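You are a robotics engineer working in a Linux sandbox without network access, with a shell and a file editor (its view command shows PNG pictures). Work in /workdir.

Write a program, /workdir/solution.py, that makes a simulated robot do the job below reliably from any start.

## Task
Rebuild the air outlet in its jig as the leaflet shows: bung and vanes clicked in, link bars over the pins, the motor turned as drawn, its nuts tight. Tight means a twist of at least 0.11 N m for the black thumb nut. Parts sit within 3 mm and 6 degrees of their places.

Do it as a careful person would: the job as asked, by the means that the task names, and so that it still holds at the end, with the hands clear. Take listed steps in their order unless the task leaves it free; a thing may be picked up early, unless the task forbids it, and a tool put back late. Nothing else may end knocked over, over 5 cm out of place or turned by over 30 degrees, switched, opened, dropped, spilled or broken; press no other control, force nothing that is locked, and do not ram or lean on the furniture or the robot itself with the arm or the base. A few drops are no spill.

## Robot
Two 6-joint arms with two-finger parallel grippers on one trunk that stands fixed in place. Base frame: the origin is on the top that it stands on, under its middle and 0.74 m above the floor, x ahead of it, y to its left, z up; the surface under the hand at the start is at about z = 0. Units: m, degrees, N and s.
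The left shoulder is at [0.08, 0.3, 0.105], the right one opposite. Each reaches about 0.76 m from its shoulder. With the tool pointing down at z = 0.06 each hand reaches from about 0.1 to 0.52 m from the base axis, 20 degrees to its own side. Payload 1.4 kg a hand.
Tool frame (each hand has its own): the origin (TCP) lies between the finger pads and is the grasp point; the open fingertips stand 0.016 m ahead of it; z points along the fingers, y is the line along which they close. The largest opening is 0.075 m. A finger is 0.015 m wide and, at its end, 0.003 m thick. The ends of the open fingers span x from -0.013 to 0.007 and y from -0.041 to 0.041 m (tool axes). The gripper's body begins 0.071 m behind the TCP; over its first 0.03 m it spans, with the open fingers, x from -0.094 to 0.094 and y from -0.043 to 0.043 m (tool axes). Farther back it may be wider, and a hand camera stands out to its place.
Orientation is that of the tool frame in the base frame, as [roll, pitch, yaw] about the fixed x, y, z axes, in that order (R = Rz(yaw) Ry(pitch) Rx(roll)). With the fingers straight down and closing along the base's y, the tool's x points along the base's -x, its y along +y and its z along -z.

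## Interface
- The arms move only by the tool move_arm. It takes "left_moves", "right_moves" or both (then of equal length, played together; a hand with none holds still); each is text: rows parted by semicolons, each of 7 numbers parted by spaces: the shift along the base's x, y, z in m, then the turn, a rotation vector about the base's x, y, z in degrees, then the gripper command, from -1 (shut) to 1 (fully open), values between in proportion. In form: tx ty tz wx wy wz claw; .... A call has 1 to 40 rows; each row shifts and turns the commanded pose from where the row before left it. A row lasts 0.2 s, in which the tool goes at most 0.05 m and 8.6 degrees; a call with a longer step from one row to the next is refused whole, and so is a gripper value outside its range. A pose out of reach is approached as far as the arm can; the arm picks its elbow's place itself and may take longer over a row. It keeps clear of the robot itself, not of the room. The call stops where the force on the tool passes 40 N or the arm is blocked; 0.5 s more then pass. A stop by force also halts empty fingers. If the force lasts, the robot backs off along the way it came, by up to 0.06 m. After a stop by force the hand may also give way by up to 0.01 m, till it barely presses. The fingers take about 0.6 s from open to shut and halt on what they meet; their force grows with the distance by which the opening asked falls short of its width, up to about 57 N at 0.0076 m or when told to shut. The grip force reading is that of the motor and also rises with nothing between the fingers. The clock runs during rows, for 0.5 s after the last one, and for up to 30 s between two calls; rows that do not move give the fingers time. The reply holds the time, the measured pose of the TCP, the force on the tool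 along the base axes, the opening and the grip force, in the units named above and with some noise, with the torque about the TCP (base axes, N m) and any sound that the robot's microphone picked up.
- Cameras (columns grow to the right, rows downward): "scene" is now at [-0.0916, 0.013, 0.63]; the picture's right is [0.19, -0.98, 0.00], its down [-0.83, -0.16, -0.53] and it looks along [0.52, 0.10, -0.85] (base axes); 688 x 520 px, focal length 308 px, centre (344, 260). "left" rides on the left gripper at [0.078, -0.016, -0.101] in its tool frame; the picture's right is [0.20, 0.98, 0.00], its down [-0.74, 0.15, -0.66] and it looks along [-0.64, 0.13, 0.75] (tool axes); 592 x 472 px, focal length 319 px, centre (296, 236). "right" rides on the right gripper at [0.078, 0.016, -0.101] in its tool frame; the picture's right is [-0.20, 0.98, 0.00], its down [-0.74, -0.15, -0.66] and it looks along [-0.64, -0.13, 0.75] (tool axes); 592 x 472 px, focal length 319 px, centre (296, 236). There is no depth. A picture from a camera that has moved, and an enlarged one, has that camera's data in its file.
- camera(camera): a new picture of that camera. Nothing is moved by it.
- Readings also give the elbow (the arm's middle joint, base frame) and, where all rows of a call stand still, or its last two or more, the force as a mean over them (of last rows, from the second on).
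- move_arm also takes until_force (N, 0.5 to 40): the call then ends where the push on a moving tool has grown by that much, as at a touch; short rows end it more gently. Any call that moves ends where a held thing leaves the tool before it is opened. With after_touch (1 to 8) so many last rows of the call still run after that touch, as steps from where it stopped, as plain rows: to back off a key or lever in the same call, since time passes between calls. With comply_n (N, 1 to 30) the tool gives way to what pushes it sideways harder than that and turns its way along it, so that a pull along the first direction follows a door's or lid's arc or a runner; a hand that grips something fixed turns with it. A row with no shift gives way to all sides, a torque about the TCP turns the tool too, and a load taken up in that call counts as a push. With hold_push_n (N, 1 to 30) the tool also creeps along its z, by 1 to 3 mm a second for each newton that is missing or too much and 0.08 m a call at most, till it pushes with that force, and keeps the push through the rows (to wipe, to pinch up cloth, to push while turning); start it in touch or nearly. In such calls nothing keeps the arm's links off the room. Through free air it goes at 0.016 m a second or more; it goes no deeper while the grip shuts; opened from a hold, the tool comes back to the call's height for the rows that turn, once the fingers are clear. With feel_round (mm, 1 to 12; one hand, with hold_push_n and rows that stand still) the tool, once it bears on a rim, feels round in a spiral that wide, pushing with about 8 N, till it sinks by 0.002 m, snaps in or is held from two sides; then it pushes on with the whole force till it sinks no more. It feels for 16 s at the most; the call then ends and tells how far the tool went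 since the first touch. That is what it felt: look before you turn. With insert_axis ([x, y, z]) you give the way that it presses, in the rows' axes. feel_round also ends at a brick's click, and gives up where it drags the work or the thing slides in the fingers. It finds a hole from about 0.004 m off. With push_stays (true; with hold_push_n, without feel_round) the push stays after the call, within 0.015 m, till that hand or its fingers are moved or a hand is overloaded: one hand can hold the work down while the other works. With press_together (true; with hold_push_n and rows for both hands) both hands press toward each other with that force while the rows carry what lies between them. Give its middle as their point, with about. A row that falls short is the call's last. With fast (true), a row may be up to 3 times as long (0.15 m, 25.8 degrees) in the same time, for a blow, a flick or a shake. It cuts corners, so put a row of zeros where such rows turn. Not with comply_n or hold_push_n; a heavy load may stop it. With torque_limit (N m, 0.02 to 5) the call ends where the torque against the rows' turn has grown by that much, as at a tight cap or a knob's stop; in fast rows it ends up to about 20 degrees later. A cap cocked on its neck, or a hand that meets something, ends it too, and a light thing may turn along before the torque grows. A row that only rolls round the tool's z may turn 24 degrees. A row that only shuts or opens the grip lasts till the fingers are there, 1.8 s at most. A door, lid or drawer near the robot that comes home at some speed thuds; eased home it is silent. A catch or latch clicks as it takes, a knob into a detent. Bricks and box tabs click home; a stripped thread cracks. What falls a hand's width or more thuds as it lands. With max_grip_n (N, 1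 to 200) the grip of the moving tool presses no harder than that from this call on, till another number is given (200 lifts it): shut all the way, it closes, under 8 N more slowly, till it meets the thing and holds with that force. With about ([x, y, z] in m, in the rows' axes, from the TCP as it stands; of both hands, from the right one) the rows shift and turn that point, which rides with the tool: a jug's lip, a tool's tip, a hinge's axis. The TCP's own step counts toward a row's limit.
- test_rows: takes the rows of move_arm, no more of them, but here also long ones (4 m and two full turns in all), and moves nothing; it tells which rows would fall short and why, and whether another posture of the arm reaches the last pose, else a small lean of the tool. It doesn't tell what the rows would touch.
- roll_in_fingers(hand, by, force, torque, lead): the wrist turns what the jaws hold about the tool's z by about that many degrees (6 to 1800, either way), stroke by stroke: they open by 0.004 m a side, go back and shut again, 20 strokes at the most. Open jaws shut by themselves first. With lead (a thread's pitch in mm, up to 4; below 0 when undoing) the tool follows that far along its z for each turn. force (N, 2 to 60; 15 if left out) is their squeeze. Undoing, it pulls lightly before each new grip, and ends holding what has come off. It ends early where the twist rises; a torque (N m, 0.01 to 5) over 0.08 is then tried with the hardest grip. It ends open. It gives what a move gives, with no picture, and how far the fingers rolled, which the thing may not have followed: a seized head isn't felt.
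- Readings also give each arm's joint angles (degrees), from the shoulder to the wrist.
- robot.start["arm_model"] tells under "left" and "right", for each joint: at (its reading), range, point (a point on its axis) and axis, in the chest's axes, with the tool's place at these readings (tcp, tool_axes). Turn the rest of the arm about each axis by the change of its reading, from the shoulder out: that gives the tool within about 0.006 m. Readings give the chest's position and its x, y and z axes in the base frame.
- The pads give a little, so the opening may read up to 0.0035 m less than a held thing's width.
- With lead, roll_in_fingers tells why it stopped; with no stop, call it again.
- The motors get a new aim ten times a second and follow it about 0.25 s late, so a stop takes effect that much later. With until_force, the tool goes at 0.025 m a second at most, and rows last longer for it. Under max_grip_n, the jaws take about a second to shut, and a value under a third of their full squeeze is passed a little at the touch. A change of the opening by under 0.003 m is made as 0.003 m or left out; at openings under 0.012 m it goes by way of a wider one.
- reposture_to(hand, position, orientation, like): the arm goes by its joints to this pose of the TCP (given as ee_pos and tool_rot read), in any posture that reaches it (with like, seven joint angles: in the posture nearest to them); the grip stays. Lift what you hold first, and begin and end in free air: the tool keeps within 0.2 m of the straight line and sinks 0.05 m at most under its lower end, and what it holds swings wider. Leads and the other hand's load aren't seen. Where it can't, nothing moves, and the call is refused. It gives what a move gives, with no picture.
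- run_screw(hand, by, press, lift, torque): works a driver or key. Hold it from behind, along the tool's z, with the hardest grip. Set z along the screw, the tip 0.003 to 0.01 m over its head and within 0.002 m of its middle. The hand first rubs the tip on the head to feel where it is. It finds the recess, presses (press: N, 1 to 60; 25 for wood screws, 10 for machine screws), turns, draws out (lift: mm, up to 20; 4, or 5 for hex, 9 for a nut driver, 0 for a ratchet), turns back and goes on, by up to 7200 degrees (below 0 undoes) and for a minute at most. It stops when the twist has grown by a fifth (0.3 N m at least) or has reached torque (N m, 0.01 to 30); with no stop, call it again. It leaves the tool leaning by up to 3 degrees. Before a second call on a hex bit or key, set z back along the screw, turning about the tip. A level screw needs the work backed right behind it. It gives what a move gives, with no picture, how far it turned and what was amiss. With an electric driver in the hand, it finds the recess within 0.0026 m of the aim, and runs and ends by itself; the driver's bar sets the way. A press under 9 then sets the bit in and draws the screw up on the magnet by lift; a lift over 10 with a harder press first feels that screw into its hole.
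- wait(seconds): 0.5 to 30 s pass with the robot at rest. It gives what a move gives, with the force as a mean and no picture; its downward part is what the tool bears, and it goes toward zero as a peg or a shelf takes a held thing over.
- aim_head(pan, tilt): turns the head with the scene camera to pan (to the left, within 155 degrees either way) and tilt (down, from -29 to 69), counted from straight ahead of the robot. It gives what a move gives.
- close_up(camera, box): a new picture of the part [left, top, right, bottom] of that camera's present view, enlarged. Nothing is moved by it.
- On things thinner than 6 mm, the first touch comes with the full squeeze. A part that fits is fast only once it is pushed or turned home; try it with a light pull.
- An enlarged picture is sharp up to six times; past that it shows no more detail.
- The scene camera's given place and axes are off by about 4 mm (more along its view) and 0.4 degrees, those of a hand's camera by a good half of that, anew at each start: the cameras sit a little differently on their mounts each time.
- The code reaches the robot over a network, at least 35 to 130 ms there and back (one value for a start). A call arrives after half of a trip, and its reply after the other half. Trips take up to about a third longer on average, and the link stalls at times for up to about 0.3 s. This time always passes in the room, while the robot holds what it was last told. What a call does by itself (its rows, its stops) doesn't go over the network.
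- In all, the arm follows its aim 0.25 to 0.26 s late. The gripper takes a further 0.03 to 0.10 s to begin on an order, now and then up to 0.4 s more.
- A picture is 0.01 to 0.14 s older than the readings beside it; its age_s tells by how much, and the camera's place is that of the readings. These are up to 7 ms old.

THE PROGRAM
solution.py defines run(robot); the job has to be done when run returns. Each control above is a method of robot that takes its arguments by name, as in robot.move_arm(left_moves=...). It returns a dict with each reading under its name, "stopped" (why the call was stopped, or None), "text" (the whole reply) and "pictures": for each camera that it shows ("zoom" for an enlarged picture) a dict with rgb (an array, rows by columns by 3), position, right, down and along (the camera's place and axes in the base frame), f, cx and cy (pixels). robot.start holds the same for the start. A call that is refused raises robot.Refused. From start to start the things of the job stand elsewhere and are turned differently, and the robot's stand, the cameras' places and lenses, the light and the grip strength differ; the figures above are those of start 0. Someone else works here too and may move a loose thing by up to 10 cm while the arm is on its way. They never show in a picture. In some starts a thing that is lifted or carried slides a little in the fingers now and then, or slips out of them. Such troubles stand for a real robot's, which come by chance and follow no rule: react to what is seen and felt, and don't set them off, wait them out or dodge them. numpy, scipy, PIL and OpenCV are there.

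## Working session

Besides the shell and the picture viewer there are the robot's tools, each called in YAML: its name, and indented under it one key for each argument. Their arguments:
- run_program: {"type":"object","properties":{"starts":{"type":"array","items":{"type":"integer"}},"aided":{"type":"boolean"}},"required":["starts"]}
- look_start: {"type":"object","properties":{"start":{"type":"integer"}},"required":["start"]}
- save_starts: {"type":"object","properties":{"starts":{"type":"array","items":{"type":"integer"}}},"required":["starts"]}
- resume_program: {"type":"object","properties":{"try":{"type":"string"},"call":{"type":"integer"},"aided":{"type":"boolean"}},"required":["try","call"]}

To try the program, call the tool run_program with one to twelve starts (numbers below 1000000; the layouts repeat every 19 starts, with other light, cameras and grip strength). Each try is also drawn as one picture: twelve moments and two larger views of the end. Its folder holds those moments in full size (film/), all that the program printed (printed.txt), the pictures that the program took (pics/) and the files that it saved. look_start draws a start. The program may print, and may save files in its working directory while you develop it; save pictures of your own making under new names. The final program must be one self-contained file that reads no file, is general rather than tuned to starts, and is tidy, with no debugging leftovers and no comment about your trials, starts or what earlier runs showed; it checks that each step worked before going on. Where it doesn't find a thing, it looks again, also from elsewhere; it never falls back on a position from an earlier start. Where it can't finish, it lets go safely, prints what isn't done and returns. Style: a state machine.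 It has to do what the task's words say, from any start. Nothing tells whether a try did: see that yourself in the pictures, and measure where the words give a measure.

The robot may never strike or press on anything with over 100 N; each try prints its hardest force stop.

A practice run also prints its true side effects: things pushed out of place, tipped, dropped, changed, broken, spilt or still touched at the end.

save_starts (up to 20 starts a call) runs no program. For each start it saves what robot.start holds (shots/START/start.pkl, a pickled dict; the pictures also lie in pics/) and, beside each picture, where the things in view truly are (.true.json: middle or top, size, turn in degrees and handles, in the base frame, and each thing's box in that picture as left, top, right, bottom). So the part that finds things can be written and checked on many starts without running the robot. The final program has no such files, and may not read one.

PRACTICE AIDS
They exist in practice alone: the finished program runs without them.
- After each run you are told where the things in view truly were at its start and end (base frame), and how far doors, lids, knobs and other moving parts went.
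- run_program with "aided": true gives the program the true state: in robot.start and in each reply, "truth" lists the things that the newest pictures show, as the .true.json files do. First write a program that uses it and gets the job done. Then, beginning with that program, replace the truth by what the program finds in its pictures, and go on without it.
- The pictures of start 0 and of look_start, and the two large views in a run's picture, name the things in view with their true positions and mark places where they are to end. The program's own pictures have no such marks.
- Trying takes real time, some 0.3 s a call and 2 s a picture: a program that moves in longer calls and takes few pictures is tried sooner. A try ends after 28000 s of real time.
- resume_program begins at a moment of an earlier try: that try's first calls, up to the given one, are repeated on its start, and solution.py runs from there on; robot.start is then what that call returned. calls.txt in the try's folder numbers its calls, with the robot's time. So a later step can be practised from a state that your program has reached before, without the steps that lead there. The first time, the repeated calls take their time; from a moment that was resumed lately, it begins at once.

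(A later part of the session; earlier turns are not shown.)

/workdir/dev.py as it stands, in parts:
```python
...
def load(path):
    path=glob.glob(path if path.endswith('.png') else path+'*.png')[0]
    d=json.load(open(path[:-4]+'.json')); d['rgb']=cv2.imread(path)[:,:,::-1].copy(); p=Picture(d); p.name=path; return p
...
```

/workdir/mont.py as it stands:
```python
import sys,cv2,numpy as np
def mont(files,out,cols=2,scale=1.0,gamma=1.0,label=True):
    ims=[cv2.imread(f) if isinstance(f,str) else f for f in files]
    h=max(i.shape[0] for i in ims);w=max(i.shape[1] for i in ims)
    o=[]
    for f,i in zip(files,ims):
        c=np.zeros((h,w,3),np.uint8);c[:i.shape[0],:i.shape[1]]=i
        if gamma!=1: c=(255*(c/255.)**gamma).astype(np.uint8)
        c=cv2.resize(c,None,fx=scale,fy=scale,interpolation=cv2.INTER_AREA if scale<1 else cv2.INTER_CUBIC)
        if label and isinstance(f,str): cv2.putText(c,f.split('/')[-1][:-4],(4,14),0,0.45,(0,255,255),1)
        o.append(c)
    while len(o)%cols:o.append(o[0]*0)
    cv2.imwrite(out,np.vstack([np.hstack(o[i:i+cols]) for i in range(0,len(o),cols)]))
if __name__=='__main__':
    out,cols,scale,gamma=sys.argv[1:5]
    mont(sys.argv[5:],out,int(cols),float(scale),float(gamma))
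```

View /workdir/tmp/m.png

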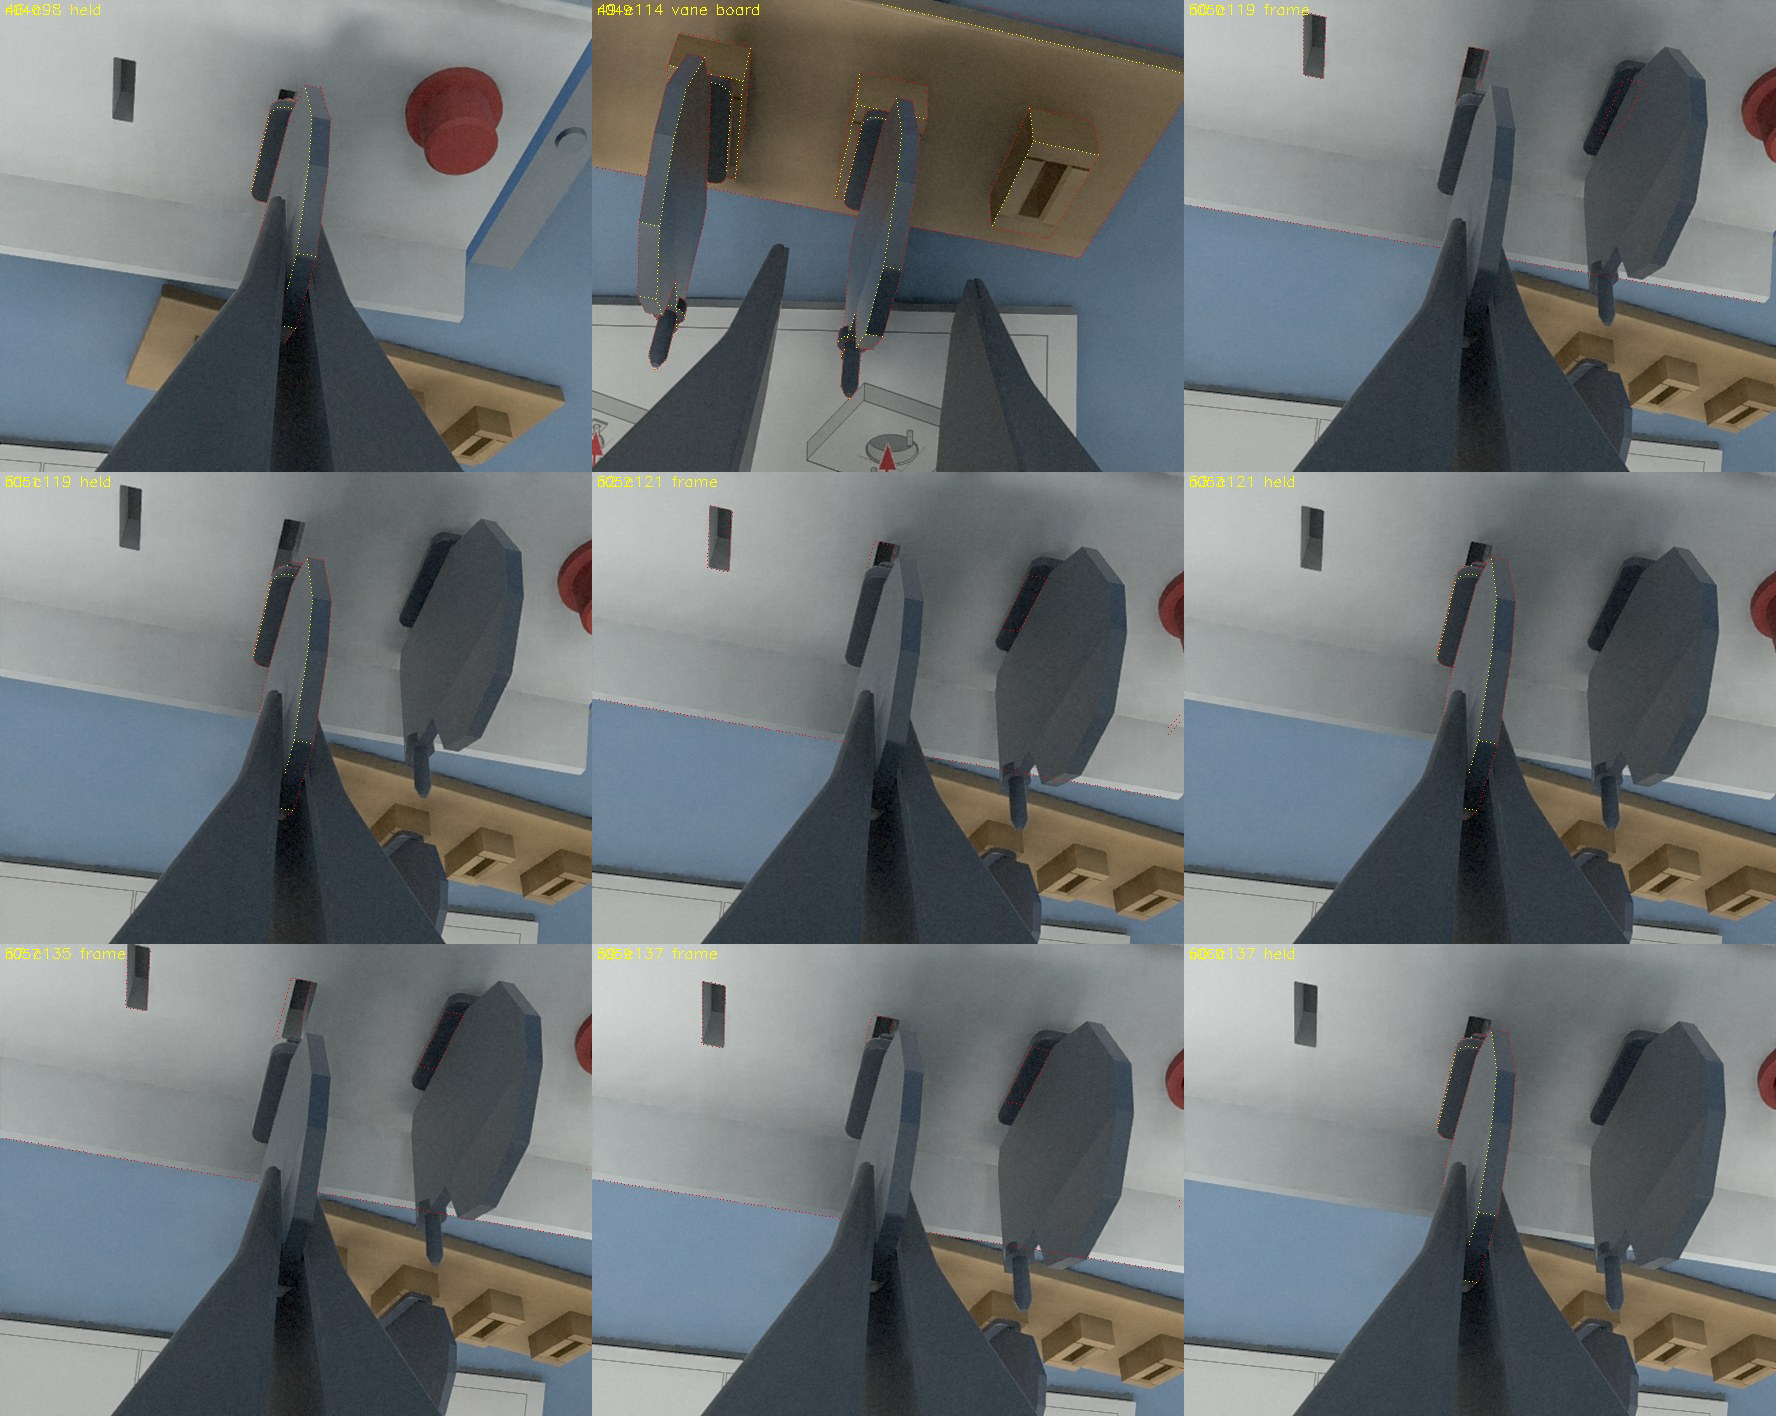

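```bash
cd /workdir && grep -A45 -m1 "vane 3 plan" runs/021_start11/log.txt | cut -c1-170; echo; grep -B3 -A32 -m1 "stands 14" runs/021_start6/log.txt | cut -c1-170; echo;  grep -B12 -A2 -m1 "fingers shut" runs/021_start6/log.txt | cut -c1-170
```

```text
 153 vane 3 plan t289 real314 left F[ 1.1  0.6 -2.6] gap 34.5
 153   move left final cost 0.6 to [265.   37.2  21. ] lean 15>15
 153 vane 3 pick t289 real314 left F[ 1.1  0.6 -2.6] gap 34.5
 156    fit vane board NO sup 0.73 n499 col 0.87 sh 1.00 at [379.7  34.9  36.9] yaw 6 up 1.00 moved [ 0.8  0.7  0.1  0.  -0.2  0.2] n064
 156 vane 3 find t295 real319 left F[-3.9  2.4 -1.6] gap 34.5
 157    frame False 1.00 n29 tcp moved [0. 0. 0.] [0. 0. 0.] n065
 157   survey left [270.9 -13.1 188.3] walls [ 740. -680.  560.] lost ['vane board', 'motor']
 158    fit vane board NO sup 0.75 n508 col 0.89 sh 1.00 at [379.6  35.   36.9] yaw 6 up 1.00 moved [-3.   0.7 -1.1  0.3 -0.1 -0.2] n066
 159    fit vane board NO sup 0.32 n238 col 0.58 sh 0.97 at [391.4 -44.6  35.1] yaw -173 up 1.00 moved [-5.7 -0.1 -2.9 -1.8  0.2  3.5] n067
 160    fit vane board NO sup 0.28 n78 col 0.43 sh 0.52 at [307.5  80.4  41.5] yaw -84 up 1.00 moved [ -0.5 -13.    3.5  -0.8   1.   -1.3] n068
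 162    frame True 0.93 n212 tcp moved [ 0.   0.3 -0.3] [ 0.1  0.  -0. ] 
 162   survey left [129.5  38.2 236.3] walls [ 740. -680.  560.] lost ['vane board', 'motor']
 163    fit vane board OK sup 0.89 n481 col 0.54 sh 0.89 at [379.5  33.4  36.9] yaw 6 up 1.00 moved [ 3.1  1.8 -1.1 -0.   0.1  3.4] n069
 163 vane 3 plan t302 real330 left F[ 2.8 -3.8  2.4] gap 34.5
 163   move left final cost 0.6 to [265.   37.2  21. ] lean 15>15
 163 vane 3 pick t302 real330 left F[ 2.8 -3.8  2.4] gap 34.5
 166    fit vane board NO sup 0.72 n493 col 0.88 sh 1.00 at [379.   34.7  36.4] yaw 6 up 1.00 moved [ 1.   1.3 -1.6  0.3  0.1  0.1] n070
 166 vane 3 find t307 real334 left F[-3.6  3.5 -1.1] gap 34.5
 167    frame False 1.00 n36 tcp moved [0. 0. 0.] [0. 0. 0.] n071
 167   survey left [266.9 -12.5 187.5] walls [ 740. -680.  560.] lost ['vane board', 'motor']
 168    fit vane board NO sup 0.72 n490 col 0.89 sh 1.00 at [379.1  34.7  36.5] yaw 6 up 1.00 moved [-1.1  1.  -1.5  0.3  0.1 -0.1] n072
 169    fit vane board NO sup 0.35 n246 col 0.53 sh 0.97 at [390.7 -43.9  34.4] yaw -174 up 1.00 moved [-6.2  1.7 -3.6  1.2  1.   2.8] n073
 170    fit vane board NO sup 0.28 n85 col 0.42 sh 0.52 at [304.8  80.   39.9] yaw -85 up 1.00 moved [-12.4  -3.2   1.9   1.7   0.7 -13.5] n074
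 172    frame True 0.92 n210 tcp moved [ 0.   0.  -0.1] [ 0.1  0.  -0. ] 
 172   survey left [130.   39.3 237.6] walls [ 740. -680.  560.] lost ['vane board', 'motor']
 173    fit vane board OK sup 0.90 n494 col 0.58 sh 0.91 at [379.5  33.4  36.9] yaw 6 up 1.00 moved [ 6.   1.4 -1.1  0.   0.2  1.1] n075
 173 vane 3 plan t313 real344 left F[ 1.2 -3.9  0.8] gap 34.5
 173   move left final cost 0.6 to [265.   37.2  21. ] lean 15>15
 173 vane 3 pick t313 real344 left F[ 1.2 -3.9  0.8] gap 34.5
 176    fit vane board NO sup 0.74 n502 col 0.86 sh 1.00 at [379.1  34.5  36.5] yaw 7 up 1.00 moved [ 1.   1.2 -1.5  0.3  0.1  0.2] n076
 176 vane 3 find t318 real348 left F[-4.4  3.9 -1.9] gap 34.5
 177    frame False 1.00 n33 tcp moved [0. 0. 0.] [0. 0. 0.] n077
 177   survey left [267.9 -12.4 188.2] walls [ 740. -680.  560.] lost ['vane board', 'motor']
 178    fit vane board NO sup 0.74 n497 col 0.85 sh 1.00 at [379.1  34.6  36.5] yaw 7 up 1.00 moved [ 1.8  1.8 -1.5  0.3  0.1  2.2] n078
 179    fit vane board NO sup 0.36 n240 col 0.56 sh 0.97 at [390.7 -44.1  34.3] yaw -174 up 1.00 moved [-5.6  0.2 -3.7  1.   0.9  1.3] n079
 180    fit vane board NO sup 0.31 n90 col 0.43 sh 0.52 at [305.9  81.   39.5] yaw -85 up 1.00 moved [ -1.2 -13.2   1.5   0.7   1.1  -2.9] n080
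 182    frame True 0.92 n209 tcp moved [ 0.1  0.1 -0.1] [ 0.1  0.  -0. ] 
 182   survey left [129.8  38.6 237.7] walls [ 740. -680.  560.] lost ['vane board', 'motor']
 183    fit vane board OK sup 0.90 n496 col 0.57 sh 0.89 at [379.5  33.5  36.8] yaw 6 up 1.00 moved [ 2.8  3.6 -1.2  0.   0.2  2. ] n081
 183 vane 3 plan t325 real359 left F[ 1.2 -2.8  1.8] gap 34.5
 183   move left final cost 0.6 to [265.   37.2  21. ] lean 15>15
 183 vane 3 pick t325 real359 left F[ 1.2 -2.8  1.8] gap 34.5
 186    fit vane board NO sup 0.76 n512 col 0.86 sh 1.00 at [379.   34.9  36.4] yaw 7 up 1.00 moved [ 1.2  1.5 -1.6  0.4  0.1  0.2] n082
 186 vane 3 find t330 real363 left F[-4.2  3.5 -1.3] gap 34.5
 187    frame False 1.00 n30 tcp moved [0. 0. 0.] [0. 0. 0.] n083
 187   survey left [269.4 -13.3 187.2] walls [ 740. -680.  560.] lost ['vane board', 'motor']

 179 vane 3 press t290 real338 left off [-0.2 -1.2 13.9] [-0.4 -0.3 -0.1] F[ 0.6 -0.9 15.4] gap 2.5
 180       press 5 off [-0.4 -1.1 13.6] [-0.8 -0.7 -0.1] F[ 0.6 -0.1 17.9] gap 2.5
 181       steer [-0.1 -0.   1. ] off [-0.5 -1.1 26.6] [-0.7 -0.6 -0.1] F[ 0.5  0.5 -2.5] gap 2.5
 181   SETBACK Setback('it stands 14 mm over its seat')
 181 vane 3 recover t293 real342 left off [-0.5 -1.1 23.4] [-0.7 -0.6 -0.1] F[ 0.5  0.5 -2.5] gap 2.5
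 181 vane 3 choose t293 real342 left off [-0.5 -1.1 23.4] [-0.7 -0.6 -0.1] F[ 0.5  0.5 -2.5] gap 2.5
 181 vane 3 plan t293 real342 left off [-0.5 -1.1 23.4] [-0.7 -0.6 -0.1] F[ 0.5  0.5 -2.5] gap 2.5
 181   move left final cost 0.0 to [318.8  89.   21. ] lean 10>10
 181 vane 3 insert t293 real343 left off [-0.5 -1.1 23.4] [-0.7 -0.6 -0.1] F[ 0.5  0.5 -2.5] gap 2.5
 183    frame True 0.71 n130 tcp moved [-0.5 -0.3  0.8] [-0.1 -0.1 -0.1] n070
 183    held 0.89/0.34 0.89/0.35 0.88/0.35 shift [1.  0.  1.5] [-0.2 -0.8  0.1] n071
 184       steer [ 0.4 -0.9 -1.2] off [ 0.5  0.3 13.2] [-0.1 -0.2  0.1] F[-0.5 -0.5  2.1] gap 2.5
 185    frame True 0.86 n139 tcp moved [-0.3  0.6 -0.3] [ 0.  0. -0.] 
 185    held 0.90/0.36 0.88/0.36 shift [-0.2 -0.   0.4] [ 0.   0.2 -0. ] n072
 186       steer [-0.1 -0.   4.3] off [-0.4  1.4  4.3] [0.2 0.4 0. ] F[ 0.8 -0.8  7.7] gap 2.5
 186 vane 3 press t300 real353 left off [-0.4  1.4  4.3] [0.2 0.4 0. ] F[ 0.8 -0.8  7.7] gap 2.5
 187       press 5 off [-0.6  1.5  3.9] [0.2 0.4 0. ] F[ 1.2 -1.  10.3] gap 2.5
 188       press 9 off [-0.6  1.6  3.4] [0.2 0.5 0. ] F[ 0.6 -1.4 13.8] gap 2.5
 189    !! snap None
 189       press 13 off [-1.   1.8  2.2] [0.2 0.5 0. ] F[ 0.4  0.5 18.2] gap 2.5
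 190       press 0 off [-0.9  1.7  2.6] [0.2 0.4 0. ] F[-0.8 -0.1  1.7] gap 2.5
 190 vane 3 release t306 real359 left off [-0.9  1.7  2.6] [0.2 0.4 0. ] F[-0.8 -0.1  1.7] gap 2.5
 192       steer [-0.4 -1.2  1.7] F[ 0.4  0.5 -1.7] gap 33.6
 192 vane 3 plan t309 real361 left F[ 0.4  0.5 -1.7] gap 33.6
 192 vane 3 check t309 real361 left F[ 0.4  0.5 -1.7] gap 33.6
 193    frame False 0.65 n117 tcp moved [0. 0. 0.] [0. 0. 0.] n073
 193    fit vane OK sup 0.94 n191 col 0.26 sh 0.94 at [313.5  90.   48.2] yaw 0 up 1.00 moved [-0.4 -0.7  1.8 -0.2 -0.6 -0.1] n074
 193   SETBACK Setback('it does not sit in its place')
 193 vane 3 recover t309 real363 left F[ 0.4  0.5 -1.7] gap 33.6
 194       steer [-0.3 -0.2  1.6] F[ 0.   0.6 -2.4] gap 33.6
 194 vane 3 choose t312 real364 left F[ 0.   0.6 -2.4] gap 33.6
 194 vane 3 plan t312 real364 left F[ 0.   0.6 -2.4] gap 33.6
 194   move left final cost 0.1 to [318.8  89.   21. ] lean 10>10
 194 vane 3 pick t312 real364 left F[ 0.   0.6 -2.4] gap 33.6
 197    fit vane OK sup 0.93 n176 col 0.30 sh 0.94 at [313.3  89.5  48. ] yaw 0 up 1.00 moved [-0.1 -0.5 -0.2 -0.1 -0.   0.1] n075
 198       steer [ 0.5  0.  -1.6] F[-0.4 -0.2  1.9] gap 33.6

  53 WORLD bung (array([ 179.9, -203.3,   13. ]), 14)
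  53 WORLD nut (array([ 534.2, -403.6,    9. ]), 116)
  53 WORLD nut (array([ 292.2, -441.7,   17. ]), 78)
  54 drain bung choose t81 real100 right F[-2.   1.8 -1.8] gap 75.0
  54 drain bung plan t81 real100 right F[-2.   1.8 -1.8] gap 75.0
  54   move left final cost 3.0 to [305.3 202.9  10.4] lean 30>30
  54 drain bung pick t81 real101 right F[-2.   1.8 -1.8] gap 75.0
  58    fit bung OK sup 0.98 n172 col 0.97 sh 1.00 at [ 182.4 -205.8   13.5] yaw -75 up 1.00 moved [ 3.2  1.8  0.5 -0.1 -0.7  0.8] n032
  59       steer [ 1.3 -0.7  0.9] F[-0.3 -0.4  1.6] gap 34.0
  60    fit bung OK sup 0.97 n209 col 0.95 sh 1.00 at [ 182.6 -205.6   13.7] yaw -76 up 1.00 moved [-0.1  0.2  0.2 -0.1 -0.  -0.2] n033
  61       steer [ 1.9 -4.3  7.8] F[-0.3  3.5 -0.2] gap 34.0
  62       steer [ 0.3  2.7 -4.4] F[-0.4  0.5  0.5] gap 34.0
  63   SETBACK Setback('the fingers shut to 20.2 mm')
  63 drain bung recover t105 real116 left F[-0.1  2.2  2.4] gap 20.2
  65       steer [ -0.5   2.8 -13.1] F[ 1.5 -4.5  0.3] gap 40.3
```

```bash
cd /workdir && python3 mont.py tmp/m.png 3 1 1 runs/021_start11/n064.jpg runs/021_start6/n0{33,70,72,73,74}.jpg; sed -n '/WORLD/q;p' runs/021_start11/log.txt | grep -E "motor " | cut -c1-150 | grep -v survey; grep -A14 -m1 "  63 drain bung recover" runs/021_start6/log.txt | cut -c1-150
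```

```text
   8    fit motor board NO sup 0.55 n142 col 0.72 sh 0.95 at [233.7 313.5  17.3] yaw -73 up 1.00 moved [36.  -6.7  7.4 -1.1  1.6 -3.8] n009
   9    fit motor board NO sup 0.99 n132 col 0.67 sh 0.32 at [ 292.4 -428.6    0.2] yaw 180 up 1.00 moved [ 1.3  5.6 -9.7  0.1 -0.7  4.2] n010
  10    fit motor board NO sup 0.22 n78 col 0.56 sh 0.97 at [ 291.5 -518.3    3. ] yaw -180 up 1.00 moved [-6.8  2.1 -6.8  0.1 -1.3  0.6] n011
  23    fit motor board NO sup 0.96 n89 col 0.50 sh 0.23 at [ 291.7 -427.7    3.8] yaw 180 up 1.00 moved [ 9.7 13.4 -6.1 -0.2 -1.  14.6] n019
  24    fit motor board NO sup 0.42 n86 col 0.37 sh 0.71 at [ 353.2 -245.2   11.9] yaw -84 up 1.00 moved [-21.2  -3.3   2.    1.1  -0.7 -17.9] n020
  25    fit motor board NO sup 0.51 n109 col 0.41 sh 0.60 at [ 445.7 -236.1    9.1] yaw -84 up 1.00 moved [-3.7  0.9 -0.7  1.1 -0.8  3.6] n021
  33    fit motor board NO sup 0.70 n109 col 0.59 sh 0.58 at [ 288.8 -427.8    8.9] yaw 0 up 1.00 moved [15.3 -2.  -0.9 -0.2  0.7  5.8] n025
  34    fit motor board NO sup 0.46 n80 col 0.61 sh 0.53 at [ 311.6 -422.3   11.5] yaw 3 up 1.00 moved [-25.5   1.4   1.7   0.1  -0.5  14.7] n026
  35    fit motor NO sup 0.27 n75 col 0.91 sh 1.00 at [ 305.4 -345.5   12.3] yaw 62 up 1.00 moved [ 8.8  2.3  1.3  0.2  0.4 -3.3] n027
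  36    fit motor NO sup 0.23 n35 col 0.56 sh 0.36 at [ 337.4 -366.5   11.3] yaw -114 up 1.00 moved [ 2.5  0.8  0.3  1.   0.4 -8.1] n028
  46    fit motor NO sup 0.60 n12 col 0.45 sh 0.08 at [ 310.1 -356.2   10.5] yaw 143 up 1.00 moved [ 2.1  0.5 -0.5  0.  -0.  -1.7] n029
  47    fit motor NO sup 0.56 n6 col 0.34 sh 0.05 at [ 311.5 -369.     7.8] yaw -171 up 1.00 moved [14.8  2.7 -3.2 -0.1 -0.1 -9.8] n030
  54    fit motor board OK sup 0.81 n233 col 0.86 sh 0.97 at [ 289.8 -429.6    8.1] yaw -0 up 1.00 moved [ 0.6  3.5 -1.8 -1.3  0.4 -2.6] n032
  63 drain bung recover t105 real116 left F[-0.1  2.2  2.4] gap 20.2
  65       steer [ -0.5   2.8 -13.1] F[ 1.5 -4.5  0.3] gap 40.3
  65 drain bung choose t109 real118 left F[ 1.5 -4.5  0.3] gap 40.3
  65 drain bung plan t109 real118 left F[ 1.5 -4.5  0.3] gap 40.3
  65   move left final cost 3.0 to [305.3 202.9  10.4] lean 30>30
  65 drain bung pick t109 real118 left F[ 1.5 -4.5  0.3] gap 40.3
  68    fit bung OK sup 0.94 n163 col 0.97 sh 1.00 at [ 184.1 -204.4   14.3] yaw -32 up 1.00 moved [ 0.8  1.9  0.6  0.5 -0.2 -1.4] n034
  69       steer [-0.2  3.1 -2.8] F[-1.4 -1.   1.8] gap 34.3
  70    fit bung OK sup 0.93 n201 col 0.94 sh 1.00 at [ 184.  -204.2   14.1] yaw -31 up 1.00 moved [-0.2  0.1 -0.2 -0.1 -0.  -0.1] n035
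  71       steer [-0.4  0.7 -0.5] F[-1.7  4.   0.6] gap 34.3
  73       steer [-0.2  0.7 -7.9] off [-121.5 -406.6    2.8] [  0.1  -0.4 -31.3] F[ 0.3  1.4 -2.1] gap 14.5
  73 drain bung insert t121 real130 left off [-121.5 -406.6    2.8] [  0.1  -0.4 -31.3] F[ 0.3  1.4 -2.1] gap 14.5
  75    frame True 1.00 n179 tcp moved [-0.7  0.2 -0.4] [ 0.1  0.1 -0.1] 
  75    held 0.94/0.90 0.90/0.90 0.93/0.90 shift [ 1.3 -0.1  0.2] [-0.3 -0.6 -0. ] n036
  76       steer [ 0.1  0.8 -2.1] off [-0.2  0.9 12.5] [0.2 0.6 0.2] F[0.3 0.1 1.8] gap 14.5
```

View /workdir/tmp/m.png

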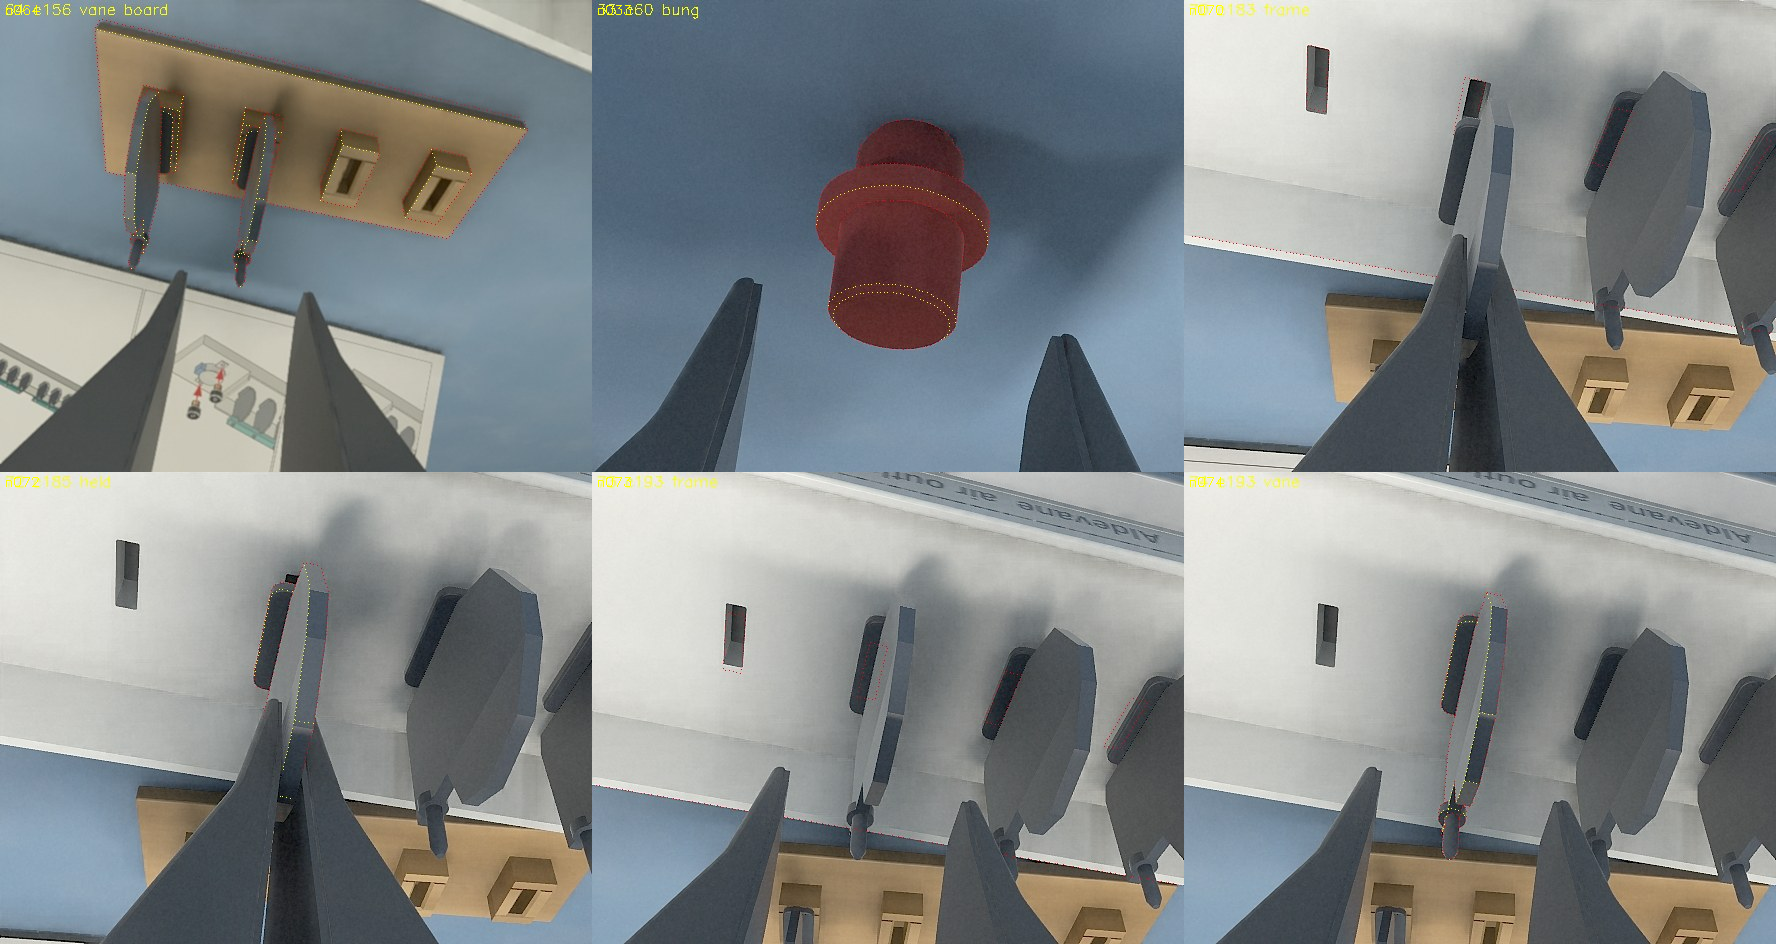

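```bash
cd /workdir && cat > t1.py <<'E'
import glob,json
for n in range(19):
    th={}
    for f in glob.glob('/workdir/shots/%d/pics/*.true.json'%n):
        for t in json.load(open(f))['things']: th[(t['name'],tuple(t['centre']))]=t
    print(n,[(t['name'].split()[-1],[round(1000*c) for c in t['centre']],t.get('tilt')) for t in th.values() if t['name'].split()[-1] in('motor','bung','nut')])
print(list(th.values())[0])
E
python3 t1.py; python3 mont.py tmp/m.png 3 1 1 runs/021_start11/n027.jpg runs/021_start11/leaf.png runs/021_start13/leaf.png runs/021_start14/leaf.png runs/021_start11/n032.jpg
```

```text
0 [('motor', [371, -340, 19], 0), ('nut', [236, -189, 9], 90), ('nut', [506, -105, 9], 90), ('bung', [521, -312, 13], 0)]
1 [('motor', [397, -396, 11], 0), ('nut', [380, -542, 9], 90), ('nut', [530, -315, 9], 90), ('bung', [201, -367, 13], 0)]
2 [('motor', [160, -157, 11], 0), ('nut', [521, -294, 9], 90), ('nut', [396, -255, 9], 90), ('bung', [249, -381, 21], 0)]
3 [('motor', [460, -383, 11], 0), ('nut', [506, -269, 9], 90), ('nut', [149, -205, 9], 90), ('bung', [401, -55, 13], 0)]
4 [('motor', [437, -704, 11], 0), ('nut', [231, -483, 9], 90), ('nut', [85, -586, 9], 90), ('bung', [523, -460, 13], 0)]
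5 [('motor', [456, -262, 11], 0), ('nut', [157, 35, 9], 90), ('nut', [95, -18, 9], 90), ('bung', [463, -134, 13], 0)]
6 [('motor', [152, -381, 11], 0), ('nut', [291, -435, 17], 90), ('nut', [531, -398, 9], 90), ('bung', [180, -197, 13], 0)]
7 [('motor', [129, -450, 11], 0), ('nut', [469, -290, 9], 90), ('nut', [267, -265, 9], 90), ('bung', [505, -243, 13], 0)]
8 [('motor', [183, -276, 11], 0), ('nut', [466, -294, 9], 90), ('nut', [243, -395, 9], 90), ('bung', [416, -217, 13], 0)]
9 [('motor', [590, -401, 11], 0), ('nut', [468, -276, 9], 90), ('nut', [249, -310, 9], 90), ('bung', [580, -258, 13], 0)]
10 [('motor', [166, -253, 11], 0), ('nut', [451, -284, 17], 90), ('nut', [551, -93, 9], 90)]
11 [('motor', [307, -333, 16], 17), ('nut', [91, -428, 9], 90), ('nut', [425, -549, 9], 90), ('bung', [404, -462, 13], 0)]
12 [('nut', [204, -27, 9], 90), ('nut', [520, -494, 9], 90)]
13 [('motor', [558, -482, 11], 0), ('nut', [237, -366, 9], 90), ('bung', [333, -462, 21], 0)]
14 [('motor', [273, -403, 19], 0), ('nut', [332, -390, 9], 90), ('nut', [493, -362, 9], 90)]
15 [('motor', [192, -314, 11], 0), ('nut', [521, -243, 9], 90), ('nut', [293, -506, 9], 90), ('bung', [140, -118, 13], 0)]
16 [('motor', [536, -194, 11], 0), ('nut', [345, -332, 9], 90), ('nut', [445, -464, 9], 90)]
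17 [('motor', [351, -220, 11], 0), ('nut', [620, -193, 9], 90), ('nut', [303, -409, 11], 101), ('bung', [550, -196, 13], 0)]
18 [('motor', [131, -67, 11], 0), ('nut', [201, -457, 9], 90), ('nut', [158, -198, 9], 90), ('bung', [323, -347, 21], 0)]
{'name': 'link bar', 'centre': [0.288, 0.424, 0.021], 'size': [0.13, 0.012, 0.008], 'yaw': -91.0, 'tilt': 0, 'foot_top_z': [0.017, 0.025]}
```

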